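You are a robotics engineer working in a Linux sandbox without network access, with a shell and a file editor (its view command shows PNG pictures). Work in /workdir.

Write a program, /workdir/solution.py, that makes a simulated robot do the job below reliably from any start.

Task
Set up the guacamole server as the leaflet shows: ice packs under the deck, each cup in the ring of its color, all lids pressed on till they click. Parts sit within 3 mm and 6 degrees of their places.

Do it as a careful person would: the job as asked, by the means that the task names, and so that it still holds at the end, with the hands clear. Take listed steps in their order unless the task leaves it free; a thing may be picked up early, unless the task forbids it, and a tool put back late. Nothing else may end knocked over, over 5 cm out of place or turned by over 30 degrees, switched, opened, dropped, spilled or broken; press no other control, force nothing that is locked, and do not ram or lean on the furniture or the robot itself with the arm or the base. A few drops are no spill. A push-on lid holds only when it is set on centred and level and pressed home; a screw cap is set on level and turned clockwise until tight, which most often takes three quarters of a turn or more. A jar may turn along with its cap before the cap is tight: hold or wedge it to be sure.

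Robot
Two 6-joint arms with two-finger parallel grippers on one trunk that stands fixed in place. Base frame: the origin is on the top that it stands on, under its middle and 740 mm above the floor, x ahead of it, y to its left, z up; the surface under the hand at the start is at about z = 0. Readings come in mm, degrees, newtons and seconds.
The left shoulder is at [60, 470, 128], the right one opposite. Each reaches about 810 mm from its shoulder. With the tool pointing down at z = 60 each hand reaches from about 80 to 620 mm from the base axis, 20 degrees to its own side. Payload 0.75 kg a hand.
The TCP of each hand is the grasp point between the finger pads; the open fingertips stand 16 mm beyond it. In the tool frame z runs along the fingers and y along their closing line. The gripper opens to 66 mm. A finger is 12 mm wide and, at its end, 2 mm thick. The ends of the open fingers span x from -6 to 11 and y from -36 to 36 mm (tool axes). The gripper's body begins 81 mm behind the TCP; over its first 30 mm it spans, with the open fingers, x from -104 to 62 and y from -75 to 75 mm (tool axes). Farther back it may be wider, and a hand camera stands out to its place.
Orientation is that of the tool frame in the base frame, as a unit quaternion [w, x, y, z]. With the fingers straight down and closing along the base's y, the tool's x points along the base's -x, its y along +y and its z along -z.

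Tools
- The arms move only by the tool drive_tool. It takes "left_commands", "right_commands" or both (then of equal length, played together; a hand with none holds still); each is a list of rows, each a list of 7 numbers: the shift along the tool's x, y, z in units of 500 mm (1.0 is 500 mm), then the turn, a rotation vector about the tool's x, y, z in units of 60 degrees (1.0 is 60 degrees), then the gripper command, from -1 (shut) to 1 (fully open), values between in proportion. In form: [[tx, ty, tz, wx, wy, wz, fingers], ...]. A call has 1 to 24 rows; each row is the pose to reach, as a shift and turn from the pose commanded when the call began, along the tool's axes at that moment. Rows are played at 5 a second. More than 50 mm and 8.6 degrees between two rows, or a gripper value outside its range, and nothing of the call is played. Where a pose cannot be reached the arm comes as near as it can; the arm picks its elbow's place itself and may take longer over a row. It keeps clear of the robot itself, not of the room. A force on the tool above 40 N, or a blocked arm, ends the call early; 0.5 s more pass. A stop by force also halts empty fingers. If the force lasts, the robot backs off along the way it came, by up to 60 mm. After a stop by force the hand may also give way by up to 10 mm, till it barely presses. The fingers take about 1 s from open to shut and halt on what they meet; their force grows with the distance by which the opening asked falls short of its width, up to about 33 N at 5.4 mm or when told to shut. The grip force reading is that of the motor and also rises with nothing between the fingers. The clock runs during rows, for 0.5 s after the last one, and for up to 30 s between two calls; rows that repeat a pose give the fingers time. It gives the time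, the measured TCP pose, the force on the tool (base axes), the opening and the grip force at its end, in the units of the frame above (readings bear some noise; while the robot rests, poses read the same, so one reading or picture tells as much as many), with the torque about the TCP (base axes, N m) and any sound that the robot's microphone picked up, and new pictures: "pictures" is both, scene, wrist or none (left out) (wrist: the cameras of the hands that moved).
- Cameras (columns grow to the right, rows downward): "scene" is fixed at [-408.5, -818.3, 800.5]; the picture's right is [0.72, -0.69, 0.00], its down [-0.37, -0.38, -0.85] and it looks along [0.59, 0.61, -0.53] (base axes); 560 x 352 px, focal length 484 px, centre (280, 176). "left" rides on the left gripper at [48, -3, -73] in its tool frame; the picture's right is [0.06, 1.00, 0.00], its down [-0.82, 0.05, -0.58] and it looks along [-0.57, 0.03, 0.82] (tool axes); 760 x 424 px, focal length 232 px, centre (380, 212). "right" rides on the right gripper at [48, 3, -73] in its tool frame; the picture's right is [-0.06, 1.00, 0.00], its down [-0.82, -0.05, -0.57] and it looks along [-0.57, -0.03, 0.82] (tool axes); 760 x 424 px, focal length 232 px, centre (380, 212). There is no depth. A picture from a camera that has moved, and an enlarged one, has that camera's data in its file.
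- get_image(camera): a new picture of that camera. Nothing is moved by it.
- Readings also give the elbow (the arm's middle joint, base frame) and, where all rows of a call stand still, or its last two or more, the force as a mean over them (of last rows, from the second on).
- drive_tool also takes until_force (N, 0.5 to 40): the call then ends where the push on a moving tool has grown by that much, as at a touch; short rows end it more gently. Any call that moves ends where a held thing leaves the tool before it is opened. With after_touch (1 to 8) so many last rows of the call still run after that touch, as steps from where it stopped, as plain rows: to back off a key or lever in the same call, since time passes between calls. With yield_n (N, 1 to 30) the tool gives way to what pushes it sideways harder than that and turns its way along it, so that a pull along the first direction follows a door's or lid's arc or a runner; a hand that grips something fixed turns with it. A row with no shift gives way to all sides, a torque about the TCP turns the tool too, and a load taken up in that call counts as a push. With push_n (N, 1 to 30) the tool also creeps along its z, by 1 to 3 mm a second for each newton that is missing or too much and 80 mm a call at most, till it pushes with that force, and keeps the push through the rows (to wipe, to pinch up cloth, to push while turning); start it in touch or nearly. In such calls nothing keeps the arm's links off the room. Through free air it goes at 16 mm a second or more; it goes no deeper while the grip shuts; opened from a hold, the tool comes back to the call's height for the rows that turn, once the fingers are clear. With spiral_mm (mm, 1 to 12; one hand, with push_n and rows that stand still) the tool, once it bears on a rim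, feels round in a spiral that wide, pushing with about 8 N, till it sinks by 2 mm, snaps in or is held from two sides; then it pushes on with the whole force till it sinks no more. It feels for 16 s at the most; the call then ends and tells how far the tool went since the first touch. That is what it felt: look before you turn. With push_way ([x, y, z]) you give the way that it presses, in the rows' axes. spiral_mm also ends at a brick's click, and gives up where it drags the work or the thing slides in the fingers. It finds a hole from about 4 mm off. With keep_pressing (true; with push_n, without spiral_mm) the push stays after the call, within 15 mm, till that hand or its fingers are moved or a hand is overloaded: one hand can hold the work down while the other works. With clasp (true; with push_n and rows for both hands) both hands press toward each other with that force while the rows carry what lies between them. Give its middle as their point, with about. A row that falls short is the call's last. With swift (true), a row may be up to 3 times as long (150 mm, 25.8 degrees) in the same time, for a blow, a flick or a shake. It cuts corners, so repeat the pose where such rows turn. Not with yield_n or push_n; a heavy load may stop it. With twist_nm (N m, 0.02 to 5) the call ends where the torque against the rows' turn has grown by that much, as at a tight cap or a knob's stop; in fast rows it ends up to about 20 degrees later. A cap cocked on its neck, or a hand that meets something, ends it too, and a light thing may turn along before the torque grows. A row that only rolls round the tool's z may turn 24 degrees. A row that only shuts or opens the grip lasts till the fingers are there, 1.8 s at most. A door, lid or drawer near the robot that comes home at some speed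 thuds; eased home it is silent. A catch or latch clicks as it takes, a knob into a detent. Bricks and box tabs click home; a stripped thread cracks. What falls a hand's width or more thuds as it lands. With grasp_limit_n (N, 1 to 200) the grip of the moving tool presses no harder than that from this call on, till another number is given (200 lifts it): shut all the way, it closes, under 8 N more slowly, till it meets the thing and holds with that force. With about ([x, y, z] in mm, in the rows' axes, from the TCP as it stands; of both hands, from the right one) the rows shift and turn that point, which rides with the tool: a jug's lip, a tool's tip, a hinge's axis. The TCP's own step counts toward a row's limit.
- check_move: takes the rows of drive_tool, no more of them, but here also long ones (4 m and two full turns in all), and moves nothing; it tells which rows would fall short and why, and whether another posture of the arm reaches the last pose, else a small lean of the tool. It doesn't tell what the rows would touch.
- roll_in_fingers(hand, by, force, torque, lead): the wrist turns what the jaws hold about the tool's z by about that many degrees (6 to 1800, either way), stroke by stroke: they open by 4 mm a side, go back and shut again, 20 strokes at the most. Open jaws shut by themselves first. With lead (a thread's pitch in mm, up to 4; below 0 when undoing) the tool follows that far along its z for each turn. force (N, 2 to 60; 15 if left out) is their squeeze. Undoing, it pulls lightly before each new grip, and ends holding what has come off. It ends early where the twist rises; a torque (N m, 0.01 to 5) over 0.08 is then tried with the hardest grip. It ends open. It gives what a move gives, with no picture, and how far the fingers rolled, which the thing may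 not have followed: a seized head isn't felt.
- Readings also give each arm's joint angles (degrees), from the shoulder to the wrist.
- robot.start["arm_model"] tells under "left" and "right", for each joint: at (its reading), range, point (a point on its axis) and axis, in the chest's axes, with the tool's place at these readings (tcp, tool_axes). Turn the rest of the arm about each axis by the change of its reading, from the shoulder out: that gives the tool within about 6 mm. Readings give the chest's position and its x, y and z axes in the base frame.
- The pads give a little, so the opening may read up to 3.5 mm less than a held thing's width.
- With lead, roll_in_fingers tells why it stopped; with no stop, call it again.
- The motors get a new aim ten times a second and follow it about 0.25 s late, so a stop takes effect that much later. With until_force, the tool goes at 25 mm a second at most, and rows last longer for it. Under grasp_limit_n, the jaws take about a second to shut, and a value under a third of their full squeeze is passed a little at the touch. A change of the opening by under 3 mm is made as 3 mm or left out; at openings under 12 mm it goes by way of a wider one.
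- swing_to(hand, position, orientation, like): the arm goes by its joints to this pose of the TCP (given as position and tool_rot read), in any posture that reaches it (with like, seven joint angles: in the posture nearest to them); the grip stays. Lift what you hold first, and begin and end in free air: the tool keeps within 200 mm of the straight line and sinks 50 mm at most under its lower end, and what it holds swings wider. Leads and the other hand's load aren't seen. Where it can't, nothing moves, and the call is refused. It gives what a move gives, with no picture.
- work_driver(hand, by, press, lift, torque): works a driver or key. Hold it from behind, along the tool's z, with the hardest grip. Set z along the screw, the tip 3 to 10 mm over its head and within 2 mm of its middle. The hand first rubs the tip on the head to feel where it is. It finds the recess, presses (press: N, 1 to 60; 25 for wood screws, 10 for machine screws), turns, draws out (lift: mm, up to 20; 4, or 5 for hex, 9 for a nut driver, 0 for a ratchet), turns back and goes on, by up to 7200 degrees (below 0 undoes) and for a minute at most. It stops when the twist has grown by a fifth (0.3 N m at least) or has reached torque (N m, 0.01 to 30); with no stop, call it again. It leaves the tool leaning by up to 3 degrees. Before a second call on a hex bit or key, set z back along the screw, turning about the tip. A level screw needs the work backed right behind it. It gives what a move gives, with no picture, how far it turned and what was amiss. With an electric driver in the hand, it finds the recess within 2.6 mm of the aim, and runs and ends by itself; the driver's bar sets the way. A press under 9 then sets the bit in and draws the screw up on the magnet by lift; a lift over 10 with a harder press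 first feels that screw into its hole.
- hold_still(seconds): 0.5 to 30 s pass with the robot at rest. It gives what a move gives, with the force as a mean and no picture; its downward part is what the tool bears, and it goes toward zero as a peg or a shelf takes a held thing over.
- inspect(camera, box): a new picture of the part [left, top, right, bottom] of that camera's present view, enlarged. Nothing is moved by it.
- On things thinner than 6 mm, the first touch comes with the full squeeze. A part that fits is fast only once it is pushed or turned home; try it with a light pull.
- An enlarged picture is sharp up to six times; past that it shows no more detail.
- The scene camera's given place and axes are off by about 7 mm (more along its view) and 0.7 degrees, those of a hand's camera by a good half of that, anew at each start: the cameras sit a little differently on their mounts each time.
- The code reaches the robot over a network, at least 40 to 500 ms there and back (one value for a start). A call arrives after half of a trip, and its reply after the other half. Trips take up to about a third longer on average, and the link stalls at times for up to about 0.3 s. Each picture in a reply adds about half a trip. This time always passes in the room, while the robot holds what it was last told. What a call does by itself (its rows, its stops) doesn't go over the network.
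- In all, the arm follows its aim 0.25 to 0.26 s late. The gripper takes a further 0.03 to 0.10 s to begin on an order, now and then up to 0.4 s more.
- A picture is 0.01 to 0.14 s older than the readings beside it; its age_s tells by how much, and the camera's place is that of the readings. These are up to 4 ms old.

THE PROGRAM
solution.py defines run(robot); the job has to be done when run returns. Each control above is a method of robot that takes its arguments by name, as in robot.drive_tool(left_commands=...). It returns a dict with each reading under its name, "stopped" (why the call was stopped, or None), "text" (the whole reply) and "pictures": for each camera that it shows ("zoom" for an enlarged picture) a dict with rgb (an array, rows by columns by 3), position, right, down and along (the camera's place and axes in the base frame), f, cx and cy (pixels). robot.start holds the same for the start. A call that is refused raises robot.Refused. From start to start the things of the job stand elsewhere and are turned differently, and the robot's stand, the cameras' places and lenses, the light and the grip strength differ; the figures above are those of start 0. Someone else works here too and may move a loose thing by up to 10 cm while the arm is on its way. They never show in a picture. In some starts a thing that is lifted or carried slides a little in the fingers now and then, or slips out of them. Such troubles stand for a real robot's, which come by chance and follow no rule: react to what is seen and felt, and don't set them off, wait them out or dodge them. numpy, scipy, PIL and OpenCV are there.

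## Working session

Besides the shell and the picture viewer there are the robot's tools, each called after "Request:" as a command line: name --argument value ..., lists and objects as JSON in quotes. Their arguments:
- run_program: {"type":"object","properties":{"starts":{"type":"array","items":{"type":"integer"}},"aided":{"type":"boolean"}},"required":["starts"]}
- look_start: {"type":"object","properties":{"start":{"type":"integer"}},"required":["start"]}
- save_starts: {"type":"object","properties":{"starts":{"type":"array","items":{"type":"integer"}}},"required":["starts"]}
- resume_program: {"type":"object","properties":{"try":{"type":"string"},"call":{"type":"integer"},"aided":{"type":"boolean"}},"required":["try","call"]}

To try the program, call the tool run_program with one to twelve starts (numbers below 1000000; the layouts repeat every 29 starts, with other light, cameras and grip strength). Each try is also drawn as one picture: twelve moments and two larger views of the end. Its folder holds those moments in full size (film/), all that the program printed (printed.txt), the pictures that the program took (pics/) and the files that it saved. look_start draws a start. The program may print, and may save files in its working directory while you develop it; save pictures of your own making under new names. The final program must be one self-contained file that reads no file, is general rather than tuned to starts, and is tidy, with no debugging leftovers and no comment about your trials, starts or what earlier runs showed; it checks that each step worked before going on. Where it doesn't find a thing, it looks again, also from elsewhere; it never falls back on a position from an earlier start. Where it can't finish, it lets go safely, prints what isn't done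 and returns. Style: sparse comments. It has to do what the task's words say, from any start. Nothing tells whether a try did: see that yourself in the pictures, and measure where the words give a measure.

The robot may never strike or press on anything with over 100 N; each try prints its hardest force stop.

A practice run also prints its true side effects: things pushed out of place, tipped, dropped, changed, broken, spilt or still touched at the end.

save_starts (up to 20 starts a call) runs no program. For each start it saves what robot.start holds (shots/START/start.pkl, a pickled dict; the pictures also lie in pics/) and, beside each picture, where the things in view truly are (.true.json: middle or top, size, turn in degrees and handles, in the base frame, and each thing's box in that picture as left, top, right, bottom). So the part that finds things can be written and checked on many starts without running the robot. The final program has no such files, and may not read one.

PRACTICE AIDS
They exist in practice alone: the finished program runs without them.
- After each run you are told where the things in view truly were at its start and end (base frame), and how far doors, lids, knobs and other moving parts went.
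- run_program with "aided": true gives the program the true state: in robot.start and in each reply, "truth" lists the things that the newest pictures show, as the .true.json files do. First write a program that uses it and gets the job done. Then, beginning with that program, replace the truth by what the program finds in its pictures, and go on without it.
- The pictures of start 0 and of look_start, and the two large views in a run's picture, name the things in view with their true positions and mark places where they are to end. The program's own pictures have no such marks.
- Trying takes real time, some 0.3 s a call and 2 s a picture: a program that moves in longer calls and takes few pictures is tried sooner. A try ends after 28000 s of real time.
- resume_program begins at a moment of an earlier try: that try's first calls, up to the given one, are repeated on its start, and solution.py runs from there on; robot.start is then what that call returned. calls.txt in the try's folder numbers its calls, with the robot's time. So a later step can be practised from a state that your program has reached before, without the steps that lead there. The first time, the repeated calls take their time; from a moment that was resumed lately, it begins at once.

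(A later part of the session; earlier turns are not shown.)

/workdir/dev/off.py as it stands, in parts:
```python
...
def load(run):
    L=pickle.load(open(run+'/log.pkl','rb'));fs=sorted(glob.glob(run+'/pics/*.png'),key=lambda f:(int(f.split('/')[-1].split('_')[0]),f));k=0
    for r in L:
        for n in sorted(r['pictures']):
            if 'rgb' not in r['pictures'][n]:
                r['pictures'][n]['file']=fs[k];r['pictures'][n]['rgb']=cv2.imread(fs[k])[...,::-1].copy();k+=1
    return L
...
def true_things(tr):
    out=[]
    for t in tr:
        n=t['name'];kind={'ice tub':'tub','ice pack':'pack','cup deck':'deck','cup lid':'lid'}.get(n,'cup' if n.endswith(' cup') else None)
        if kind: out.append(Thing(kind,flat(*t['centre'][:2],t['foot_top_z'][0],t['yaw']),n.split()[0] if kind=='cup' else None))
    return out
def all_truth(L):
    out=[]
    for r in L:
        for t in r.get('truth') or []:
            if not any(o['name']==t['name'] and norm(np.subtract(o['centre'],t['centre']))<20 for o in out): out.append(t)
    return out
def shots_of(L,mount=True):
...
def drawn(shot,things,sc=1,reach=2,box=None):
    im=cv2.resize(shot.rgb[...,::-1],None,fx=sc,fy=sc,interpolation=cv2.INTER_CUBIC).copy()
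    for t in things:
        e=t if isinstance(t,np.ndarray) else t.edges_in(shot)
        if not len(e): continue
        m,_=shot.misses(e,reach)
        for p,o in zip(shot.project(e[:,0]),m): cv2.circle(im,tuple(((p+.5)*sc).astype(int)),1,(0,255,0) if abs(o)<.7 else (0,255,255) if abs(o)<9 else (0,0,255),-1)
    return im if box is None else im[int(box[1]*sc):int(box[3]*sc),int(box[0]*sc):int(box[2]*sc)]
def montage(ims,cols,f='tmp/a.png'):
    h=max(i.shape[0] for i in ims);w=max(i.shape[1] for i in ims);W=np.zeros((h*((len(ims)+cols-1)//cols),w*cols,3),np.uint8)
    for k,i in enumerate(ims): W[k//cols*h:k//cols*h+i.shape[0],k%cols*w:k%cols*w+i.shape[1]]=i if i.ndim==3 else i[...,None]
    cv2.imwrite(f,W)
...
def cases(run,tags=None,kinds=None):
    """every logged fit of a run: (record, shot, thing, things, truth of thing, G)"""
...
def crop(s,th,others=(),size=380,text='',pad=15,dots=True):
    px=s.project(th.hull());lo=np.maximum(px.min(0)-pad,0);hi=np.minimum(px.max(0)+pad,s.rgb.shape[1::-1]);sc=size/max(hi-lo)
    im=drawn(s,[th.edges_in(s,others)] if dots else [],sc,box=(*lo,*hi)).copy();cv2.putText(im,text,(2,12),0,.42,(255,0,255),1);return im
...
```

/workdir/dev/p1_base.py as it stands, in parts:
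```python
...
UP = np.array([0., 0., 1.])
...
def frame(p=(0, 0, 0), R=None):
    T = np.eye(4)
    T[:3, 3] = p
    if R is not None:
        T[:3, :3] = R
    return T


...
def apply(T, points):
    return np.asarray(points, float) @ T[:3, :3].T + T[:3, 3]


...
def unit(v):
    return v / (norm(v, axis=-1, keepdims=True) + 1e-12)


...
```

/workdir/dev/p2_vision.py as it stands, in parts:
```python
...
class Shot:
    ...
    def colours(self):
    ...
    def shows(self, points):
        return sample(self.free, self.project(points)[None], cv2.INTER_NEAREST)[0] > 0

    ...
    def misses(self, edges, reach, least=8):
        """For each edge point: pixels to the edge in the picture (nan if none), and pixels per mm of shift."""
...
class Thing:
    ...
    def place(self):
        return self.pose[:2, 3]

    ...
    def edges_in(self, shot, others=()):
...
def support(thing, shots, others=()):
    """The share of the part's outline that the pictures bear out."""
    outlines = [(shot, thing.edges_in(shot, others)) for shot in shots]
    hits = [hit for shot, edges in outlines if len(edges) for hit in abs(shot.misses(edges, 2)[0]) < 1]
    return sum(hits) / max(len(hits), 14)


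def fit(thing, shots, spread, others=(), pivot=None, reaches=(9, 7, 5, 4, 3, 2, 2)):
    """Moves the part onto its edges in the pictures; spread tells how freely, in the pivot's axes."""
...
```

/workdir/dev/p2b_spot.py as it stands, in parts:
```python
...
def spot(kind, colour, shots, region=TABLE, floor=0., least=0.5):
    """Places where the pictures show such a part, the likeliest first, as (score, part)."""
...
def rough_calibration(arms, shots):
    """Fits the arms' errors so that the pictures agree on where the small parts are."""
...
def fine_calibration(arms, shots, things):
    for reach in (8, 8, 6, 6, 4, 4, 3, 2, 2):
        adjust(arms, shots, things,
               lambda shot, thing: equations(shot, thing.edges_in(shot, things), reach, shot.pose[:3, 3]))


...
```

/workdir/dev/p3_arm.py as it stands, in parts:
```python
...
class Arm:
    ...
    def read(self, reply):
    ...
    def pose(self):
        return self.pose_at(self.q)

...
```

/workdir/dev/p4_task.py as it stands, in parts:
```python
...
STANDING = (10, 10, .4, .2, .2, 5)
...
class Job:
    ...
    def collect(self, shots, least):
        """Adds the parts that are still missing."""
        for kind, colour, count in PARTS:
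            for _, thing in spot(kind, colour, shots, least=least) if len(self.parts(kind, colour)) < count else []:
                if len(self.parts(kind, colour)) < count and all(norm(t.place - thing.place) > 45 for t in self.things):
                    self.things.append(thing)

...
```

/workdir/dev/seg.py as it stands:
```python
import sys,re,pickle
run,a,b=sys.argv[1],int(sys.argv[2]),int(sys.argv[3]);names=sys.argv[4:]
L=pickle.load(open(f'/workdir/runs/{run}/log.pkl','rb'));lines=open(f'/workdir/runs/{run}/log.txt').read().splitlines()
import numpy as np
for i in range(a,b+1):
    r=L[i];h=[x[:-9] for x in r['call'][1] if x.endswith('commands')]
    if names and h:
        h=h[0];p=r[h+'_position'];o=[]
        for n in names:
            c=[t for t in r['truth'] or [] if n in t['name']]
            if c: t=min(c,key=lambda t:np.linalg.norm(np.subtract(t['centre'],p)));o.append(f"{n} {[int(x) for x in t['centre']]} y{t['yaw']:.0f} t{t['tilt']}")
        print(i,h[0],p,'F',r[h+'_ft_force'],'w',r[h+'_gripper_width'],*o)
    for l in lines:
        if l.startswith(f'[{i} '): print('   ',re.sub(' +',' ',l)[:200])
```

```bash
cd /workdir; cat dev/p2b_spot.py; cat dev/off.py; grep -h "survey\|^\[1.. ...s\] \[" runs/041_start56/log.txt | cut -c1-700
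```

```text
# ---------------------------------------------------------------- finding

ROOM = np.array([[-150., -800.], [760., 800.]])
TABLE = np.array([[-60., -540.], [690., 660.]])
SYMMETRY = {'tub': 180, 'pack': 180, 'deck': 360}
PARTS = [('tub', None, 1), ('deck', None, 1), ('pack', None, 2), ('lid', None, 5)] + [('cup', c, 1) for c in RINGS]


def pattern(kind, colour):
    """Bands around a box: colour, whether it belongs there, height, middle, half size, from, to."""
    o = (0, 0)
    if kind == 'tub':
        return [('brown', 1, 50, o, (115, 83), -20, 0), ('brown', 0, 50, o, (115, 83), 2, 22)]
    if kind == 'pack':
        return [('blue', 1, 17, o, (26, 65), -30, 0), ('blue', 0, 17, o, (26, 65), 2, 14)]
    if kind == 'deck':
        return [(c, 1, 12, RINGS[c], o, 25.5, 32.5) for c in RINGS] + [('dark', 1, 12, (0, -30), (36, 50), -24, 0)]
    if kind == 'ring':
        return [(colour, 1, 12, o, o, 26, 32), (colour, 0, 12, o, o, 0, 21), ('dark', 1, 12, o, o, 34, 39)]
    if kind == 'lid':
        return [('cream', 1, 20, o, o, 0, 7), ('grey', 1, 20, o, o, 14, 28), ('edge', 1, 5, o, o, 30.5, 34),
                ('plain', 1, 5, o, o, 39, 46)]
    if kind in ('blob', 'closed cup'):
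        name = colour.replace('white', 'pale')
        return [(name, 1, 28, o, o, 0, 18), (name, 1, 28, o, o, 18, 29), (name, 0, 28, o, o, 34, 48)]
    if colour == 'white':
        return [('cream', 1, 43, o, o, 0, 23), ('cream', 0, 43, o, o, 29, 40), ('grey', 1, 43, o, o, 34, 46)]
    return [(colour, 1, 45, o, o, 0, 20), (colour, 1, 45, o, o, 20, 28), (colour, 0, 45, o, o, 30, 42)]


def ground(region, cell, z=0.):
    x, y = np.meshgrid(*(np.arange(low, high, cell) for low, high in np.transpose(region)))
    return np.dstack([x, y, np.full_like(x, z)])


def from_above(shots, colour, points):
    """How much of the colour the pictures show at these points; steep, near views count most."""
    total, weights = 0.25e-3, 1e-3
    for shot in shots:
        pixels, rays = shot.project(points), shot.pose[:3, 3] - points
        weight = sample(shot.free, pixels, cv2.INTER_NEAREST) * np.maximum(unit(rays)[..., 2] - 0.4, 0) ** 2
        total = total + weight * sample(shot.colours[colour].astype(np.float32), pixels)
        weights = weights + weight
    return (total / weights).astype(np.float32), np.float32(1e-3 / weights)


def spot(kind, colour, shots, region=TABLE, floor=0., least=0.5):
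    """Places where the pictures show such a part, the likeliest first, as (score, part)."""
    cell = 2.5 if kind not in SYMMETRY else 4.
    span = np.ceil((RADII[kind] + 25) / cell) * cell
    region = region + np.array([[-span], [span]])
    bands, views = pattern(kind, colour), {}
    for name, _, z, *_ in bands:
        if (name, z) not in views:
            views[name, z] = from_above(shots, name, ground(region, cell, floor + z))
    yaws = np.arange(0, SYMMETRY.get(kind, 1), 3 if len(shots) > 1 or kind == 'deck' else 5)
    scores = []
    for yaw in yaws:
        around, score = (ground([[-span] * 2, [span + 1] * 2], cell) @ turn(z=yaw))[..., :2], 1
        for name, wanted, z, middle, half, start, end in bands:
            beyond = abs(around - middle) - half
            distance = norm(np.maximum(beyond, 0), axis=2) + np.minimum(beyond.max(2), 0)
            kernel = np.float32((distance >= start) & (distance <= end))
            share, unseen = views[name, z]
            match = cv2.filter2D(share if wanted else 1 - share - 0.25 * unseen, -1, kernel / kernel.sum())
            score = score * np.maximum(match, 0.05)
        scores.append(score)
    best, score = np.argmax(scores, axis=0), np.max(scores, axis=0) ** (1.5 / len(bands))
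    points, found = ground(region, cell, floor), []
    score *= ((points[..., :2] > region[0] + span) & (points[..., :2] < region[1] - span)).all(2)
    while score.max() > least and len(found) < 12:
        at = np.unravel_index(score.argmax(), score.shape)
        found.append((score[at], Thing(kind, flat(*points[at], yaws[best[at]]), colour)))
        score[norm(points - points[at], axis=2) < RADII[kind] + 20] = 0
    return found


def tipped_toward(heading, tilt):
    return turn(z=heading) @ turn(y=tilt)


def fallen_poses(cup, shots, others):
    """The poses near its own that fit a cup best when it may lie anyhow."""
    region = cup.place + [[-50], [50]]
    blobs = [blob for floor in range(0, 81, 10) for blob in spot('blob', cup.colour, shots, region, floor, 0.3)]
    middles, tries = [], []
    for _, blob in sorted(blobs, key=lambda blob: -blob[0]):
        middle = apply(blob.pose, 28 * UP)
        if all(norm(middle - other) > 30 for other in middles):
            middles.append(middle)
    for middle, tilt in itertools.product(middles[:3], (0, 22, 45, 70, 95, 180)):
        for heading in np.linspace(0, 360, int(1.5 + 13 * np.sin(np.radians(tilt))), endpoint=False):
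            cup.pose = frame(middle, tipped_toward(heading, tilt)) @ frame(-27 * UP)
            tries.append((fit(cup, shots, (8, 8, 8, 8, 8, 8), others, frame(middle), (12, 9, 6, 4, 2)), cup.pose))
    log('fallen', [(round(s, 2), b.pose[:3, 3]) for s, b in blobs][:8], [(round(s, 2), apply(T, 23 * UP).round(), round(tilt_of(T)), round(bearing(T[:3, 2]))) for s, T in sorted(tries, key=lambda pair: -pair[0])[:8]])  #D
    return [T for _, T in sorted(tries, key=lambda pair: -pair[0])[:2]]


def rough_calibration(arms, shots):
    """Fits the arms' errors so that the pictures agree on where the small parts are."""
    sightings = []
    for kind, colour in [p[:2] for p in PARTS[2:]] + [('ring', c) for c in RINGS if c != 'white']:
        height = pattern(kind, colour)[0][2]
        for shot in shots:
            near = np.clip(shot.pose[:2, 3] + [[-380], [380]], *TABLE)
            for _, thing in spot(kind, colour, [shot], near, least=0.62):
                sightings.append((thing, shot, height, apply(inv(shot.pose), np.append(thing.place, height))))

    def measure(shot, mark):
        rows, misses = [np.zeros((0, 6))], [np.zeros(0)]
        for _, seen_in, height, ray in groups[mark]:
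            if seen_in is shot:
                point = np.append(mark.place, height)
                miss = shot.project(ray, frame()) - shot.project(point)
                rates = (shot.project(point + 0.01 * np.eye(3)) - shot.project(point)).T * 100
                weight = 0.5 / np.sqrt(1 + (norm(miss) * 6 / gate) ** 2)
                rows.append(weight * np.hstack([rates, np.radians(np.cross(point - shot.pose[:3, 3], rates))]))
                misses.append(weight * miss)
        return np.vstack(rows), np.concatenate(misses)

    for gate in (50, 40, 30, 20, 12):
        for thing, shot, height, ray in sightings:
            way = shot.pose[:3, :3] @ ray
            thing.pose = flat(*(shot.pose[:2, 3] + way[:2] * (height - shot.pose[2, 3]) / way[2]))
        close = np.array([[a.name == b.name and norm(a.place - b.place) < gate for a, *_ in sightings]
                          for b, *_ in sightings])
        groups = {}
        while len(close) and close.sum(1).max() > 1:
            members = np.flatnonzero(close[close.sum(1).argmax()])
            mark = Thing('ring', flat(*np.mean([sightings[k][0].place for k in members], axis=0)))
            groups[mark] = [sightings[k] for k in members]
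            close[members], close[:, members] = False, False
        for _ in range(3 if groups else 0):
            adjust(arms, shots, list(groups), measure)
    log('sightings', len(sightings), [(g[0][0].name, len(g)) for g in groups.values()])  #D


def fine_calibration(arms, shots, things):
    for reach in (8, 8, 6, 6, 4, 4, 3, 2, 2):
        adjust(arms, shots, things,
               lambda shot, thing: equations(shot, thing.edges_in(shot, things), reach, shot.pose[:3, 3]))


class Clutter:
    """The room taken by all that is neither bare table nor a part of the job."""

    def __init__(self, shots, things):
        points = ground(ROOM, 10, 8)
        blocked, views = np.zeros((2, *points.shape[:2]))
        for shot in shots:
            tint = norm(blur(np.log(shot.image / shot.white + 0.05), 2.5) @ (np.eye(3) - 1 / 3), axis=2)
            bare, usable = np.uint8(shot.colours['plain'] & (tint < 0.03)), cv2.erode(shot.free, np.ones((7, 7)))
            for thing in things:
                corners = np.clip(shot.project(thing.hull(9)), -3000, 3000)
                cv2.fillConvexPoly(usable, cv2.convexHull(np.int32(corners)), 0)
            bare = cv2.morphologyEx(bare | 1 - usable, cv2.MORPH_OPEN, np.ones((13, 13)))
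            pixels = shot.project(points)
            seen = sample(usable, pixels, cv2.INTER_NEAREST) * unit(shot.pose[:3, 3] - points)[..., 2]
            views += seen
            blocked += seen * (1 - sample(bare, pixels, cv2.INTER_NEAREST))
        taken = ndimage.binary_opening(blocked > 0.62 * views, np.ones((2, 2)))
        wide = ndimage.binary_opening(ndimage.binary_closing(taken, np.ones((4, 1))), np.ones((16, 1)))
        leaflets = np.maximum.accumulate(wide & (points[..., 0] > 470), axis=1)
        apart = np.min([thing.gap(points) for thing in things], axis=0)  # the parts shade and hide the table near them
        taken = ndimage.binary_opening(taken & (apart > 42) | (views == 0) & (apart > 90), np.ones((2, 2)))
        heights = np.maximum(92 * (taken & ~leaflets), np.minimum(20 * np.cumsum(leaflets, axis=1), 270))
        heights[norm(points[..., :2], axis=2) < 48] = 400
        for shoulder in SHOULDERS.values():
            out = norm(points[..., :2] - shoulder[:2], axis=2)
            heights[out < 125] = np.where(out < 65, 200, 25 * taken)[out < 125]
        solid = np.arange(0, 400, 10)[:, None, None] < heights
        self.heights = heights  #D
        self.gaps = 10 * np.where(solid, 0.5 - ndimage.distance_transform_edt(solid),
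                                  ndimage.distance_transform_edt(~solid) - 0.5)

    def gap(self, points):
        cells = (points - np.append(ROOM[0], 0)) / 10
        return ndimage.map_coordinates(self.gaps, cells.T[::-1], order=1, mode='nearest')


# offline helpers: exec(open('dev/off.py').read())
import os;os.environ['OPENBLAS_NUM_THREADS']='1'
import pickle,glob,json,sys,time
for _f in ['p1_base','p2_vision','p2b_spot','p3_arm','p4_task']:
    if os.path.exists(f'/workdir/dev/{_f}.py'): exec(compile(open(f'/workdir/dev/{_f}.py').read(),_f,'exec'))
np.set_printoptions(precision=2,suppress=True,linewidth=220,legacy='1.25')
def log(*a): print(*a)
def note(*a,**k): pass
def load(run):
    L=pickle.load(open(run+'/log.pkl','rb'));fs=sorted(glob.glob(run+'/pics/*.png'),key=lambda f:(int(f.split('/')[-1].split('_')[0]),f));k=0
    for r in L:
        for n in sorted(r['pictures']):
            if 'rgb' not in r['pictures'][n]:
                r['pictures'][n]['file']=fs[k];r['pictures'][n]['rgb']=cv2.imread(fs[k])[...,::-1].copy();k+=1
    return L
class FakeRobot:
    def __init__(s,L): s.start=L[0]
def true_things(tr):
    out=[]
    for t in tr:
        n=t['name'];kind={'ice tub':'tub','ice pack':'pack','cup deck':'deck','cup lid':'lid'}.get(n,'cup' if n.endswith(' cup') else None)
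        if kind: out.append(Thing(kind,flat(*t['centre'][:2],t['foot_top_z'][0],t['yaw']),n.split()[0] if kind=='cup' else None))
    return out
def all_truth(L):
    out=[]
    for r in L:
        for t in r.get('truth') or []:
            if not any(o['name']==t['name'] and norm(np.subtract(o['centre'],t['centre']))<20 for o in out): out.append(t)
    return out
def shots_of(L,mount=True):
    arms={h:Arm(FakeRobot(L),h) for h in('left','right')};shots=[]
    for i,r in enumerate(L):
        for h,a in arms.items():
            if h+'_position' in r: a.read(r)
            p=r['pictures'].get(h)
            if 'zoom' in r['pictures'] and r.get('call',(0,{}))[1].get('camera')==h: p=r['pictures']['zoom']
            if p is not None:
                s=Shot(a,p);s.i=i;s.rgb=p['rgb'];shots.append(s)
                if i==0 and mount: fit_mount(s)
    return list(arms.values()),shots
def drawn(shot,things,sc=1,reach=2,box=None):
    im=cv2.resize(shot.rgb[...,::-1],None,fx=sc,fy=sc,interpolation=cv2.INTER_CUBIC).copy()
    for t in things:
        e=t if isinstance(t,np.ndarray) else t.edges_in(shot)
        if not len(e): continue
        m,_=shot.misses(e,reach)
        for p,o in zip(shot.project(e[:,0]),m): cv2.circle(im,tuple(((p+.5)*sc).astype(int)),1,(0,255,0) if abs(o)<.7 else (0,255,255) if abs(o)<9 else (0,0,255),-1)
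    return im if box is None else im[int(box[1]*sc):int(box[3]*sc),int(box[0]*sc):int(box[2]*sc)]
def montage(ims,cols,f='tmp/a.png'):
    h=max(i.shape[0] for i in ims);w=max(i.shape[1] for i in ims);W=np.zeros((h*((len(ims)+cols-1)//cols),w*cols,3),np.uint8)
    for k,i in enumerate(ims): W[k//cols*h:k//cols*h+i.shape[0],k%cols*w:k%cols*w+i.shape[1]]=i if i.ndim==3 else i[...,None]
    cv2.imwrite(f,W)
def with_cal(run,st):
    L=load(run);arms,shots=shots_of(L,False);c=pickle.load(open(f'tmp/cal{st}.pkl','rb'))
    for a,(e,m) in zip(arms,c[0]): a.errors,a.mount=e,m
    for s in shots:
        s.update();r=L[s.i]['pictures'];s.name=(r.get('zoom') or r[s.arm.hand])['file'].split('/')[-1][:-4]
    return L,arms,{s.name:s for s in shots},[Thing(*t) for t in c[1]]
def ray(s,u): return unit(s.pose[:3,:3]@np.append((np.array(u)-s.centre)/s.f,1))
def at_z(s,u,z): d=ray(s,u);return s.pose[:3,3]+d*(z-s.pose[2,3])/d[2]

def cases(run,tags=None,kinds=None):
    """every logged fit of a run: (record, shot, thing, things, truth of thing, G)"""
    L=pickle.load(open(run+'/log.pkl','rb'));fs=sorted(glob.glob(run+'/pics/*.png'),key=lambda f:(int(f.split('/')[-1].split('_')[0]),f));k=0
    for r in L:
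        for n in sorted(r['pictures']): r['pictures'][n]['file']=fs[k];k+=1
    cal=pickle.load(open(run+'/cal.pkl','rb'));G=cal[3]
    arms={h:Arm(FakeRobot(L),h) for h in('left','right')}
    for a,(e,m) in zip(arms.values(),cal[0]): a.errors,a.mount=e,m
    def shot(i):
        r=L[i];h=[h for h in arms if h in r['pictures']][0];a=arms[h];a.read(r if h+'_position' in r else L[i-1]);p=dict(r['pictures'][h]);p['rgb']=cv2.imread(p['file'])[...,::-1].copy()
        s=Shot(a,p);s.i=i;s.rgb=p['rgb'];s.tool=a.pose;return s
    for i in [i for i,r in enumerate(L) if r['pictures'] and i][:16]: shot(i)
    for f in pickle.load(open(run+'/fits.pkl','rb')):
        things=[Thing(*t) for t in f['things']];th=things[f['k']]
        if f['k']<0 or tags and f['tag'] not in tags or kinds and th.kind not in kinds: continue
        i=max(j for j in range(f['i']+1) if L[j]['pictures'])
        p=apply(G@th.pose,MID[th.kind]*UP);c=[t for t in L[i]['truth'] or [] if NAMES.get(t['name'],t['name'])==th.name.replace('closed ','')]
        t=dict(min(c,key=lambda t:norm(t['centre']-p))) if c else None
        if t: t['mid']=apply(inv(G),t['centre'])
        f['run']=run[5:8]+run[14:];f['L']=L;f['G']=G;f['shot']=shot
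        yield f,shot(i),th,things,t
NAMES={'ice tub':'tub','ice pack':'pack','cup deck':'deck','cup lid':'lid'};MID=dict(tub=25,pack=10,deck=17.5,lid=10.5,cup=23);MID['closed cup']=23
def crop(s,th,others=(),size=380,text='',pad=15,dots=True):
    px=s.project(th.hull());lo=np.maximum(px.min(0)-pad,0);hi=np.minimum(px.max(0)+pad,s.rgb.shape[1::-1]);sc=size/max(hi-lo)
    im=drawn(s,[th.edges_in(s,others)] if dots else [],sc,box=(*lo,*hi)).copy();cv2.putText(im,text,(2,12),0,.42,(255,0,255),1);return im
def survey_shots(run,n=18):
    f=next(cases(run))[0];L=f['L'];return [f['shot'](i) for i in [i for i,r in enumerate(L) if r['pictures'] and i][:n-2]],[Thing(*t) for t in pickle.load(open(run+'/cal.pkl','rb'))[1]]
def resumed_shots(run,base):
    """all wrist shots of a resumed run by call number, with the logged fits"""
    L=pickle.load(open(run+'/log.pkl','rb'));fs=sorted(glob.glob(run+'/pics/*.png'),key=lambda f:(int(f.split('/')[-1].split('_')[0]),f))
    arms={s.arm.hand:s.arm for s in survey_shots(base)[0]};n=sum(len(r['pictures']) for r in L[1:]);fs=iter(fs[len(fs)-n:]);out={}
    for i,r in list(enumerate(L))[1:]:
        for h in r['pictures']:
            a=arms[h];a.read(r if h+'_position' in r else L[i-1]);p=dict(r['pictures'][h],rgb=cv2.imread(next(fs))[...,::-1].copy());s=out[i]=Shot(a,p);s.i=i;s.rgb=p['rgb'];s.truth=r['truth']
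    return out,pickle.load(open(run+'/fits.pkl','rb')),pickle.load(open(base+'/cal.pkl','rb'))[3]
[132 343s] survey err [1.2 1.2 1.6 0.9 1.3 0.6 3.3 1.6 0.8 0.6 0.6 1.7 1.4 1.6]
[132 343s] survey [('tub', [186.0, 19.0], 0.74), ('deck', [117.0, 256.0], 0.94), ('pack', [352.0, 291.0], 0.99), ('pack', [396.0, 60.0], 0.92), ('lid', [171.0, -293.0], 0.95), ('lid', [400.0, -79.0], 0.75), ('lid', [560.0, -440.0], 0.8), ('purple cup', [450.0, -342.0], 0.91), ('green cup', [255.0, -127.0], 0.78), ('white cup', [324.0, -252.0], 0.83), ('yellow cup', [424.0, -230.0], 0.66), ('lid', [99.0, -123.0], 0.92), ('red cup', [334.0, -441.0], 0.73), ('lid', [-19.0, -262.0], 0.9)]
[132 343s] [-0.04  0.29 -0.23  0.59  0.91  0.67 -2.12  2.11  0.8   0.14 -0.29  0.05 -0.02]
[132 343s] [-0.69 -0.26  0.05  2.9   0.62 -4.11  2.14 -2.15  3.83  0.04  0.23  0.06 -0.1 ]
```

```bash
cd /workdir; sed -n '75,359p' dev/p2_vision.py; grep "locate.* tub" runs/041_start56/log.txt | sed 's/  */ /g' | cut -c1-110 | head -8
```

```text
    def misses(self, edges, reach, least=8):
        """For each edge point: pixels to the edge in the picture (nan if none), and pixels per mm of shift."""
        pixels, normals = self.across(edges)
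        steps = np.arange(-reach - 1.5, reach + 1.51, 0.5)
        lines = pixels[:, None] + steps[:, None] * normals[:, None]
        aside = (normals[:, ::-1] * [-1, 1])[:, None]
        shades = sum(sample(self.image, lines + k * aside, cv2.INTER_CUBIC) for k in (-1, 0, 1)) / 3
        strength = norm(shades[:, 4:] - shades[:, :-4], axis=2)
        level = np.einsum('nkc,nc->nk', np.log(abs(shades) / self.white + 0.08), edges[:, 3])
        coloured = (edges[:, 3].any(1) & (edges[:, 3].sum(1) == 0))[:, None]
        fitting = (level[:, 4:] - level[:, :-4] >= 0.07 * coloured) & ((level[:, 4:] > 0.17) | ~coloured)
        fitting &= sample(self.free, lines[:, 2:-2], cv2.INTER_NEAREST) > 0
        inner = strength[:, 1:-1]
        peaks = (inner >= strength[:, :-2]) & (inner > strength[:, 2:]) & fitting[:, 1:-1]
        score = peaks * (inner > least) * np.sqrt(inner)
        score = score * np.exp(-0.5 * (steps[3:-3] / reach) ** 2)
        best = score.argmax(1)
        a, b, c = (strength[np.arange(len(best)), best + k] for k in range(3))
        miss = steps[best + 3] + 0.25 * (a - c) / np.minimum(a - 2 * b + c, -1e-6)
        rates = ((self.project(edges[:, :1] + 0.01 * np.eye(3)) - pixels[:, None]) * normals[:, None]).sum(2) * 100
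        return np.where(score.max(1) > 0, miss, np.nan), rates


# ---------------------------------------------------------------- the parts and their outlines

SIZES = {'tub': (230, 166, 50), 'deck': (230, 166, 12), 'pack': (52, 130, 20), 'cup': (57, 57, 46), 'lid': (64, 64, 9),
         'closed cup': (64, 64, 48)}
RADII = {'tub': 140, 'deck': 142, 'pack': 70, 'cup': 29, 'lid': 32, 'closed cup': 32, 'ring': 33, 'blob': 30}
LID_ON_CUP = 39
RINGS = {'purple': (72, 46), 'red': (-72, 46), 'green': (0, 46), 'white': (72, -33), 'yellow': (-72, -33)}
TINTS = {'purple': (0, -1, 1), 'red': (2, -1, -1), 'green': (-1, 2, -1), 'white': (0, 0, 0), 'yellow': (1, 1, -2)}
DARKER = (-1, -1, -1)
FINGER_EDGES = [((8.73, 2.78, 15.37), (16.97, 20.11, -24.99), (-1, 0, 0), 16),
                ((4.81, -0.06, 16.12), (-0.04, -0.12, 15.99), (0, 1, 0), 3),
                ((-2.34, 0.29, 12.46), (-24.68, 6.54, -48.61), (0, 1, 0), 16),
                ((24.87, 17.44, -42.7), (25.0, 23.42, -42.24), (-1, 0, -1), 5),
                ((16.45, 7.68, -55.16), (7.14, 7.52, -55.23), (0, 0, -1), 6),
                ((9.29, 7.4, -41.41), (7.11, 6.26, -30.06), (1, 1, 0), 6)]


def edge_points(points, along, inward, contrast):
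    """For each point of an edge: place, direction, way to the inside, and how the colour changes that way."""
    return np.stack(np.broadcast_arrays(points, along, inward, contrast), axis=1)


def line(a, b, inward, count, contrast):
    return edge_points(np.linspace(a, b, count), unit(np.subtract(b, a)), inward, contrast)


def circle(centre, radius, count, contrast):
    angles = np.linspace(0, 2 * np.pi, count, endpoint=False)
    out = np.column_stack([np.cos(angles), np.sin(angles), 0 * angles])
    return edge_points(centre + radius * out, np.cross(UP, out), -out, contrast)


def arc(z, radius, contrast, eye, low=-np.inf, high=np.inf):
    """A circle, as far as the slant of the view is in that range; above zero it is seen from over its inside."""
    edges = circle((0, 0, z), radius, 48, contrast)
    rays = eye - edges[:, 0]
    slant = (rays * edges[:, 2]).sum(1) / rays[:, 2]
    return edges[(slant > low) & (slant < high)]


def flanks(heights, radii, contrast, eye):
    """The two straight edges of a round body that is seen from its side."""
    if norm(eye[:2]) < max(abs(eye[2]), 40):
        return []
    spread = np.degrees(np.arccos(radii[0] / norm(eye[:2])))
    outs = [turn(z=bearing(eye) + side * spread)[:, 0] for side in (-1, 1)]
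    return [line(*(np.outer(radii, out) + np.outer(heights, UP)), -out, 4, contrast) for out in outs]


def knob_outline(z, eye):
    """A lid is clear but for its knob."""
    return np.vstack([arc(z + 20.4, 8.05, (0, 0, 0), eye), arc(z + 9, 7, (0, 0, 0), eye, high=-0.35)])


def box_outline(half, top, rounding, eye, contrast):
    sides = []
    for k, sign in itertools.product((0, 1), (-1, 1)):
        out, along = sign * np.eye(3)[k], (half[1 - k] - 10) * np.eye(3)[1 - k]
        if eye @ out < half[k]:
            axis = (half[k] - rounding) * out + (top - rounding) * UP
            normal = unit((eye - axis) @ UP * out - (eye - axis) @ out * UP)
            middle = axis + rounding * normal
            sides.append(line(middle - along, middle + along, -normal, 24, contrast))
    return np.vstack(sides)


def placed(T, edges):
    edges = edges.copy()
    edges[:, :3] = edges[:, :3] @ T[:3, :3].T
    edges[:, 0] += T[:3, 3]
    return edges


class Thing:
    """A part; the origin of its pose is the middle of its foot."""

    def __init__(self, kind, pose, colour=None):
        self.kind, self.colour = kind, colour
        self.base, self.on_base = None, pose

    @property
    def name(self):
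        return f'{self.colour} {self.kind}' if self.colour else self.kind

    @property
    def radius(self):
        return RADII[self.kind] + 30 * self.tipped

    @property
    def tipped(self):
        return self.pose[2, 2] < 0.97

    @property
    def pose(self):
        return self.base.pose @ self.on_base if self.base else self.on_base

    @pose.setter
    def pose(self, T):
        self.on_base = inv(self.base.pose) @ T if self.base else T

    def ride_on(self, base):
        """From now on the part moves with that part or arm; with None it stands free."""
        self.base, self.pose = base, self.pose

    @property
    def place(self):
        return self.pose[:2, 3]

    def outline(self, eye):
        if self.kind == 'tub':
            return box_outline((115.1, 83.1), 49.8, 1, eye, (0, -1, -1))
        if self.kind == 'pack':
            return box_outline((26, 65), 20, 2.5, eye, (-1, 0, 1))
        if self.kind == 'deck':
            rings = [circle((*RINGS[colour], 12), 33, 32, np.add(TINTS[colour], 0.3)) for colour in RINGS]
            return np.vstack(rings + [box_outline((114.8, 82.8), 12, 0, eye, DARKER)])
        if self.kind == 'lid':
            return knob_outline(0, eye)
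        tint = np.multiply(TINTS[self.colour], 3)
        lifted = self.pose[2, 3] > 10
        edges = [arc(26.3, 28.3, tint, eye, -0.28, 0)]
        if lifted or self.colour != 'white':  # a white rim does not show against the table
            edges.append(arc(45.8, 28.3, tint, eye, low=0))
        if lifted:
            edges.append(arc(1, 19.8, tint, eye, high=-0.45))
        if self.tipped:
            edges += flanks((28, 38), (28.3, 28.3), tint, eye) + flanks((3, 16), (20.4, 22.8), tint, eye)
        if self.kind == 'closed cup':
            edges += [knob_outline(LID_ON_CUP, eye)] * int(eye[2] > 30)
        elif eye[2] > 60 and (lifted or norm(eye) < 200 or self.colour == 'white'):
            edges.append(arc(46, 25.7, DARKER, eye, high=0.7))
        return np.vstack(edges)

    def hull(self, margin=0.):
        """Points round the part's foot and top."""
        *half, top = SIZES[self.kind] / np.array([2, 2, 1])
        ring = circle((0, 0, 0), 1, 32, DARKER)[:, 0]
        if self.kind in SYMMETRY:
            ring /= abs(ring).max(1, keepdims=True)
        ring[:, :2] *= np.add(half, margin)
        return apply(self.pose, np.vstack([ring, ring + top * UP]))

    def gap(self, points):
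        """About how far the points are outside the part."""
        x, y, z = np.moveaxis(apply(inv(self.pose), points), -1, 0)
        out = np.hypot(x, y)

        def block(half_x, half_y, top, middle=0):
            return np.max([abs(x) - half_x, abs(y - middle) - half_y, z - top], axis=0)

        if self.kind == 'tub':
            gap = np.maximum(block(115, 83, 50), -block(111, 79, 500))
        elif self.kind == 'deck':
            holes = np.max([25 - np.hypot(x - u, y - v) for u, v in RINGS.values()], axis=0)
            gap = np.minimum(np.max([block(115, 83, 12), holes, 8 - z], axis=0), block(6, 23, 35, -32))
        elif self.kind == 'pack':
            gap = block(26, 65, 20)
        elif self.kind == 'cup':
            gap = np.maximum(out - np.where(z > 26, 28.3, 22), z - 46)
        else:
            top = SIZES[self.kind][2]
            gap = np.minimum(np.maximum(out - 32, z - top), np.maximum(out - 8, z - top - 12))
        return np.maximum(gap, -z)

    def edges_in(self, shot, others=()):
        eye = shot.pose[:3, 3]
        edges = placed(self.pose, self.outline(apply(inv(self.pose), eye)))
        edges = edges[shot.shows(edges[:, 0])]
        for other in others:
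            if other is not self and norm(other.place - self.place) < other.radius + self.radius + 40:
                rays = edges[:, :1] + np.arange(3, 120, 2.5)[:, None] * unit(eye - edges[:, :1])
                edges = edges[(other.gap(rays) > 0.8).all(1)]
        return edges


# ---------------------------------------------------------------- fitting

def equations(shot, edges, reach, about, least=8):
    """Weighted linear equations for the shift and turn that bring the edges onto the picture's."""
    if not len(edges):
        return np.zeros((0, 6)), np.zeros(0)
    miss, rates = shot.misses(edges, reach, least)
    found = ~np.isnan(miss)
    rows = np.hstack([rates, np.radians(np.cross(edges[:, 0] - about, rates))])[found]
    weights = 1 / np.sqrt(1 + (miss[found] * 4 / reach) ** 2) / 0.7
    return rows * weights[:, None], miss[found] * weights


def support(thing, shots, others=()):
    """The share of the part's outline that the pictures bear out."""
    outlines = [(shot, thing.edges_in(shot, others)) for shot in shots]
    hits = [hit for shot, edges in outlines if len(edges) for hit in abs(shot.misses(edges, 2)[0]) < 1]
    return sum(hits) / max(len(hits), 14)


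def fit(thing, shots, spread, others=(), pivot=None, reaches=(9, 7, 5, 4, 3, 2, 2)):
    """Moves the part onto its edges in the pictures; spread tells how freely, in the pivot's axes."""
    pivot = thing.pose if pivot is None else pivot
    on_pivot, axes, step = inv(pivot) @ thing.pose, np.kron(np.eye(2), pivot[:3, :3]), np.zeros(6)
    prior = axes @ np.diag(np.array(spread, float) ** -2) @ axes.T
    for reach in reaches:
        parts = [equations(shot, thing.edges_in(shot, others), reach, pivot[:3, 3] + step[:3]) for shot in shots]
        A, b = np.vstack([rows for rows, _ in parts]), np.concatenate([miss for _, miss in parts])
        step += np.linalg.solve(A.T @ A + prior, A.T @ b - prior @ step)
        thing.pose = nudged(pivot, step) @ on_pivot
    return support(thing, shots, others)


def fit_mount(shot):
    """Finds where the camera sits on the hand from the outline of the open fingers."""
    arm, half = shot.arm, np.array([0, shot.width / 2, 0])
    edges = np.vstack([line((a + half) * side, (b + half) * side, inward * side, count, DARKER)
                       for a, b, inward, count in FINGER_EDGES for side in np.array([[1, 1, 1], [1, -1, 1]])])
    shot.pose, shot.free = arm.mount, np.ones_like(shot.free)
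    shifts = np.array(list(itertools.product(np.arange(-10.5, 11, 1.5), repeat=3)))
    pixels, normals = shot.project(edges[:, 0] + shifts[:, None]), shot.across(edges)[1]
    dark = blur(np.clip((85 - shot.image.max(2)) / 30, 0, 1), 3)
    score = (sample(dark, pixels + 4 * normals) - sample(dark, pixels - 4 * normals)).sum(1)
    step = np.append(shifts[score.argmax()], [0, 0, 0])
    prior = np.diag(np.array([4, 4, 4, .3, .3, .3]) ** -2)
    for reach in (9, 6, 4, 3, 2, 2):
        A, b = equations(shot, placed(nudged(frame(), step), edges), reach, step[:3], 50)
        step += np.linalg.solve(A.T @ A + prior, A.T @ b - prior @ step)
    arm.mount = inv(nudged(frame(), step)) @ arm.mount
    shot.update()


ERROR_SPREAD = np.array([1, 1, 1, 3, 3, 3, 7, 7, 2, .4, .4, .3, .3])
SHOT_SPREAD = np.array([.2, .2, .2, .06, .06, .06])


def adjust(arms, shots, things, measure, loose=30.):
    """One least-squares step for the arms' errors and the places of things that stand on the table."""
    size = len(ERROR_SPREAD)
    prior = np.concatenate([np.tile(ERROR_SPREAD, len(arms)), np.full(3 * len(things), loose)]) ** -2
    H = np.diag(prior)
    g = -prior * np.concatenate([arm.errors for arm in arms] + [np.zeros(3 * len(things))])
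    for shot in shots:
        arm, eye = shot.arm, shot.pose[:3, 3]
        blocks = [measure(shot, thing) for thing in things]
        A, b = np.vstack([rows for rows, _ in blocks]), np.concatenate([miss for _, miss in blocks])
        J, first = np.zeros((len(b), len(g))), size * arms.index(arm)
        J[:, first:first + size] = -A @ np.array([offset(arm.camera_at(shot.q, arm.errors + e), shot.pose)
                                                  for e in 0.01 * np.eye(size)]).T * 100
        row = 0
        for k, (thing, (rows, _)) in enumerate(zip(things, blocks)):
            spin = rows[:, 5] + np.radians(np.cross(eye - thing.pose[:3, 3], rows[:, :3])[:, 2])
            first = size * len(arms) + 3 * k
            J[row:row + len(rows), first:first + 3] = np.column_stack([rows[:, :2], spin])
            row += len(rows)
        slack = J.T @ A @ inv(A.T @ A + np.diag(SHOT_SPREAD ** -2)) @ A.T
        H += (J.T - slack) @ J
        g += (J.T - slack) @ b
    step = np.linalg.solve(H, g)
    for arm, change in zip(arms, step[:size * len(arms)].reshape(-1, size)):
        arm.errors = arm.errors + change
    for thing, (x, y, yaw) in zip(things, step[size * len(arms):].reshape(-1, 3)):
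        thing.pose = nudged(thing.pose, np.array([x, y, 0, 0, 0, yaw]))
    for shot in shots:
        shot.pose = shot.arm.camera_at(shot.q)


[145 375s] locate tub 0.78 [-1.8 7.2 -0. -0. -0. 0.2] err [-32.5 3.3 -0. ] tilt 0 0.0
[161 397s] locate tub 0.75 [-1.2 0.3 -0. 0. 0. 0.1] err [-33.7 3.6 -0. ] tilt 0 0.0
[177 419s] locate tub 0.79 [-0.1 -0.3 0. -0. -0. -0.1] err [-33.8 3.3 -0. ] tilt 0 0.0
[193 441s] locate tub 0.74 [-0.5 0.1 -0. -0. -0. -0. ] err [-34.3 3.4 -0. ] tilt 0 0.0
[209 462s] locate tub 0.75 [ 0.1 0.1 -0. 0. 0. -0. ] err [-34.2 3.5 -0. ] tilt 0 0.0
[251 540s] locate tub 0.75 [-1.2 -0.4 0. 0. 0. -0. ] err [-34.4 3. -0. ] tilt 0 0.1
[267 565s] locate tub 0.77 [-0.3 -0.1 0. -0. -0. 0. ] err [-34.8 2.9 -0. ] tilt 0 0.0
[283 587s] locate tub 0.73 [ 0. 0.2 -0. 0. 0. 0.1] err [-34.7 3.1 -0. ] tilt 0 0.1
```

```bash
cd /workdir; cat > tmp/t14.py <<'E'
exec(open('dev/off.py').read())
def weakest(thing, shots, others):
    hits, ways = [], []
    for shot in shots:
        e = thing.edges_in(shot, others)
        if len(e): hits += list(abs(shot.misses(e, 2)[0]) < 1); ways += list((e[:, 1] @ thing.pose[:3, :2]) ** 2)
    if not hits: return 0, 0
    ways = np.array(ways)
    return (hits @ ways / np.maximum(ways.sum(0), 7)).min(), ways.sum(0).min()
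rng=np.random.default_rng(0);good={};bad={}
for r in sorted(glob.glob('runs/029*')+glob.glob('runs/04[01]*')):
    if not os.path.exists(r+'/cal.pkl'): continue
    for f,s,th,things,t in cases(r,['locate','sits'],['tub','pack','deck']):
        if not t or th.kind=='deck' and rng.random()<.8: continue
        err=lambda:norm((apply(th.pose,MID[th.kind]*UP)-t['mid'])[:2])
        sh=support(th,[s],things);w,n=weakest(th,[s],things)
        if err()<5:
            good.setdefault(th.kind,[]).append((w,sh,n,err()))
            if w<.6: print('low',f['run'],f['i'],f['tag'],th.kind,round(sh,2),round(w,2),round(n),round(err(),1))
            P=th.pose
            for k in range(4):
                d=rng.normal(0,3,3)*[1,1,0];d[k%2]=rng.choice([-1,1])*rng.uniform(6,50)
                th.pose=P@frame(d);sh=fit(th,[s],STANDING,things,frame(th.pose[:3,3]))
                if err()>4.5 and sh>.6: bad.setdefault(th.kind,[]).append((round(weakest(th,[s],things)[0],2),round(sh,2),round(err())))
        elif sh>.6: bad.setdefault(th.kind,[]).append((round(w,2),round(sh,2),round(err())))
for k in good: print(k,len(good[k]),np.percentile(np.array(good[k])[:,0],[0,5,25,50]),np.percentile(np.array(good[k])[:,1],[0,5,25,50]),len(bad.get(k,[])),sorted(bad.get(k,[]))[::-1][:16])
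E
python tmp/t14.py
```

```text
low 02914 154 locate tub 1.0 0.57 4 0.5
low 02919 112 locate tub 1.0 0.29 2 1.8
low 02920 135 locate tub 1.0 0.0 0 1.4
low 02935 115 locate tub 1.0 0.57 4 0.4
low 02936 107 locate tub 0.43 0.27 11 2.5
low 02936 133 sits pack 0.72 0.58 24 0.4
low 02936 172 locate tub 0.94 0.0 0 1.8
low 04018 64 locate tub 0.71 0.55 6 2.9
low 04018 80 locate tub 0.67 0.44 6 2.0
low 04018 130 locate tub 0.79 0.57 4 0.8
low 04021 110 locate tub 1.0 0.43 3 0.8
low 04023 116 locate tub 1.0 0.57 4 1.9
low 04024 113 locate tub 1.0 0.57 4 0.9
low 04147 64 locate tub 0.67 0.55 4 2.7
low 04147 115 locate tub 0.79 0.57 4 1.5
low 04154 112 locate tub 1.0 0.57 4 2.3
low 04157 113 locate tub 1.0 0.0 0 0.4
pack 72 [0.58 0.93 1.   1.  ] [0.72 0.96 1.   1.  ] 28 [(0.92, 0.97, 17), (0.92, 0.94, 18), (0.46, 0.67, 40), (0.46, 0.66, 40), (0.21, 0.74, 9), (0.13, 0.62, 40), (0.04, 0.61, 19), (0.0, 0.89, 21), (0.0, 0.85, 27), (0.0, 0.84, 29), (0.0, 0.8, 45), (0.0, 0.8, 43), (0.0, 0.79, 50), (0.0, 0.79, 47), (0.0, 0.75, 48), (0.0, 0.74, 39)]
tub 74 [0.   0.28 0.71 0.96] [0.43 0.76 0.95 1.  ] 89 [(0.75, 0.79, 35), (0.75, 0.79, 34), (0.75, 0.77, 35), (0.75, 0.76, 35), (0.75, 0.75, 34), (0.75, 0.75, 34), (0.73, 0.75, 35), (0.73, 0.74, 34), (0.71, 1.0, 21), (0.71, 0.78, 33), (0.71, 0.73, 35), (0.58, 0.68, 40), (0.57, 0.96, 31), (0.57, 0.91, 40), (0.57, 0.64, 41), (0.56, 0.75, 42)]
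deck 98 [0.8  0.86 0.92 0.96] [0.86 0.91 0.94 0.98] 3 [(0.25, 0.65, 23), (0.24, 0.64, 16), (0.1, 0.68, 17)]
```

```bash
cd /workdir; rm -f tmp/a.png; cat > tmp/t15.py <<'E'
exec(open('dev/off.py').read())
ims=[]
for r,i in (('041_start56',145),('040_start18',64),('029_start20',135),('041_start57',113)):
    for f,s,th,things,t in cases('runs/'+r,['locate'],['tub']):
        if f['i']==i: ims.append(drawn(s,[th.edges_in(s,things)],.85));break
montage(ims,2)
E
python tmp/t15.py
```

```text
(no output)
```

View /workdir/tmp/a.png

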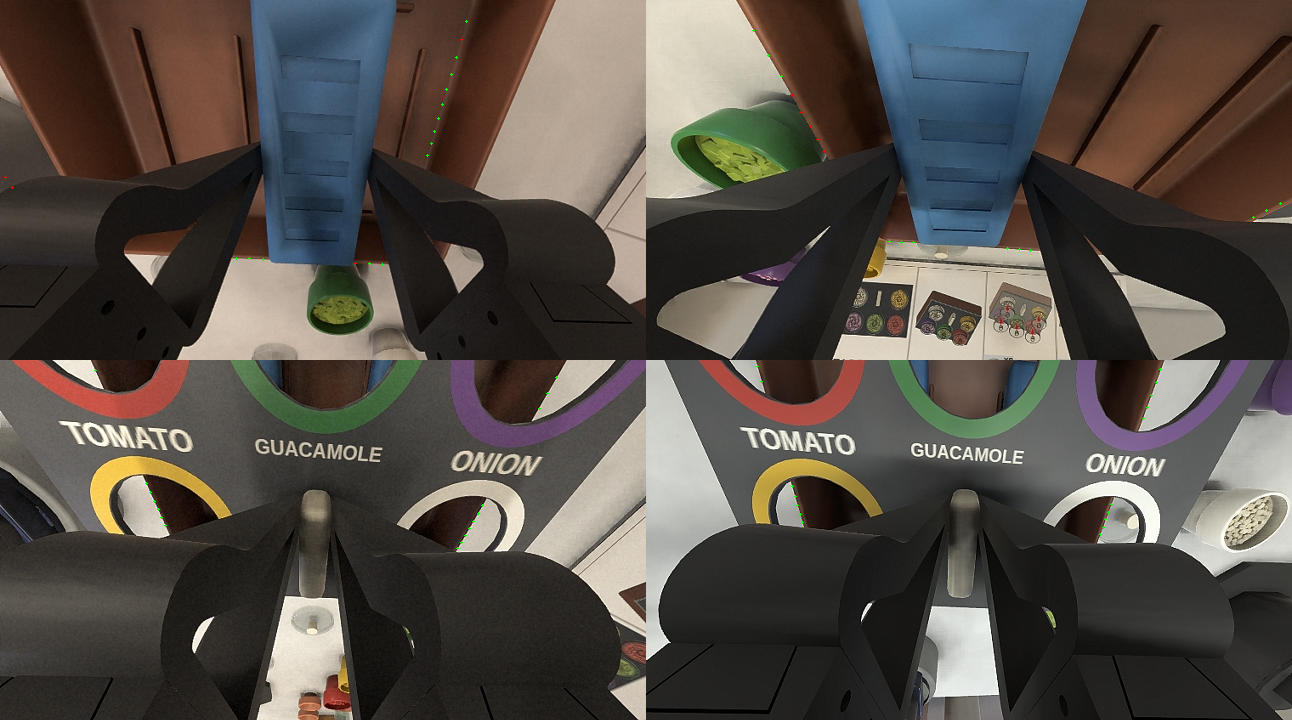

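```bash
cd /workdir; n=$(grep -m1 "TROUBLE the fingers met" runs/041_start56/log.txt | cut -d' ' -f1 | tr -d '['); python dev/seg.py 041_start56 $((n-5)) $n pack | cut -c1-150; rm -f tmp/a.png; cat > tmp/t16.py <<'E'
exec(open('dev/off.py').read())
def log(*a): pass
for run in sys.argv[1:]:
    L=load('runs/'+run);arms,shots=shots_of(L[:43]);tr=[t for t in true_things(all_truth(L[:125]))]
    rough_calibration(arms,shots)
    job=Job.__new__(Job);job.things=[];job.collect(shots,.57);fine_calibration(arms,shots,job.things)
    print(run,len(shots),[(t.name,round(support(t,shots,job.things),2)) for t in job.things if support(t,shots,job.things)<.7],[a.errors.round(1) for a in arms])
    for kind in('lid','deck'):
        print([(round(s,2),t.place.round().tolist(),round(min(norm(t.place-x.place) for x in tr if x.kind==kind))) for s,t in spot(kind,None,shots,least=.35)][:8])
    print([x.place.tolist() for x in tr if x.kind=='lid'])
    if run==sys.argv[1]:
        miss=[x for x in tr if x.kind=='lid' and all(norm(x.place-t.place)>20 for t in job.things)]
        ims=[]
        for x in miss[:1]:
            for s in sorted(shots,key=lambda s:-unit(s.pose[:3,3]-x.pose[:3,3])[2]*s.shows(x.pose[None,:3,3]+20*UP)[0])[:4]:
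                ims.append(crop(s,x,size=250,pad=25,dots=False))
                s.rgb=np.uint8(np.dstack([s.colours['cream'],s.colours['edge'],s.colours['grey']]))*255;ims.append(crop(s,x,size=250,pad=25,dots=False))
        if ims: montage(ims[::2]+ims[1::2],4)
E
python tmp/t16.py 041_start55 029_start14 029_start36
```

```text
347 l [355.3, 145.7, 83.4] F [2.0, -1.4, 4.0] w 66.0 pack [364, 133, 10] y29 t0
348 l [355.2, 145.8, 83.0] F [2.4, -1.0, 3.9] w 66.0 pack [364, 133, 10] y29 t0
    [348 694s] locate pack 1.0 [-0.1 0.2 0.1 -0. -0. 0.1] err [-0.1 1.9 0.1] tilt 0 0.0
    [348 694s] route left 0.0 [362.53 134.3 70.71] [357.75 142.77 76.39] 
349 l [364.3, 131.0, 69.2] F [-8.1, 11.2, -0.7] w 66.0 pack [364, 133, 10] y29 t0
350 l [365.0, 129.1, 54.6] F [2.1, -1.5, 3.1] w 66.0 pack [364, 133, 10] y29 t0
    [350 698s] miss 30 [-0.52 0.07 -0.7 -0.06 -0.04 -0.16] [ 2.1 -1.5 3.1]
351 l [364.1, 129.8, 42.5] F [0.2, -0.1, 3.8] w 66.0 pack [364, 133, 10] y29 t0
    [351 700s] miss 18 [ 0.39 -0.67 -0.59 -0.07 -0.3 -0.16] [ 0.2 -0.1 3.8]
352 l [367.0, 129.5, 37.8] F [0.1, 1.9, 17.3] w 65.8 pack [364, 133, 10] y29 t0
    [352 702s] miss 5 [-2.58 -0.29 -8.84 0.59 -0.12 1.53] [ 0.1 1.9 17.3]
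    [352 702s] TROUBLE the fingers met something above the pack
041_start55 18 [('lid', 0.7), ('yellow cup', 0.65)] [array([ 0.9, -0.2,  0.2, -2.7, -0.3,  2.6,  2. ,  2.9,  1.6, -0. ,  0. ,  0. ,  0. ]), array([-0.2, -0.7,  0.3,  0.8, -1.6,  0.4, -1.9, -2.9,  6.5, -0.5,  0.5, -0. ,  0. ])]
[(0.9, [248.0, -410.0], 3), (0.89, [565.0, -302.0], 4), (0.56, [205.0, -290.0], 1), (0.5, [360.0, -248.0], 161), (0.44, [498.0, -395.0], 113), (0.39, [658.0, 192.0], 503), (0.39, [550.0, -25.0], 276), (0.39, [605.0, 192.0], 495)]
[(0.6, [240.0, 236.0], 3)]
[[92.0, -105.0], [204.0, -289.0], [248.0, -407.0], [561.0, -301.0], [129.0, 19.0]]
029_start14 18 [('yellow cup', 0.61)] [array([-0.5,  0.1, -0.1,  2.6,  0.7,  2.2, -1.2,  0.5,  1.3,  0.3, -0.1,  0.1, -0. ]), array([ 0.1,  0. , -0.2,  0.8, -0.3,  2.5,  1.2, -0.5,  3.3, -0.3, -0. , -0. ,  0. ])]
[(0.96, [492.0, -418.0], 4), (0.86, [475.0, -62.0], 6), (0.86, [542.0, -278.0], 4), (0.69, [192.0, -205.0], 3), (0.55, [38.0, -260.0], 111), (0.41, [608.0, 195.0], 295), (0.39, [660.0, 192.0], 320)]
[(0.75, [220.0, 276.0], 4)]
[[540.0, -281.0], [489.0, -420.0], [82.0, -158.0], [191.0, -208.0], [474.0, -68.0]]
029_start36 18 [('yellow cup', 0.67)] [array([ 0.7, -0.1,  0.1, -2.1, -0.7, -3.1,  3.6,  2.1,  1.6, -0. , -0.1, -0.1,  0.1]), array([ 0.5, -0.1, -0.7, -1.2, -2.7,  0.7, -3.5, -2.1,  2.2, -0.4,  0.2,  0. ,  0. ])]
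[(0.96, [552.0, -395.0], 11), (0.92, [205.0, -368.0], 8), (0.85, [452.0, -82.0], 9), (0.72, [140.0, 50.0], 8), (0.54, [302.0, -295.0], 125), (0.52, [75.0, -148.0], 7), (0.38, [380.0, 578.0], 584), (0.38, [688.0, -190.0], 250)]
[(0.8, [204.0, 268.0], 6)]
[[68.0, -147.0], [132.0, 49.0], [198.0, -364.0], [542.0, -393.0], [444.0, -83.0]]
```

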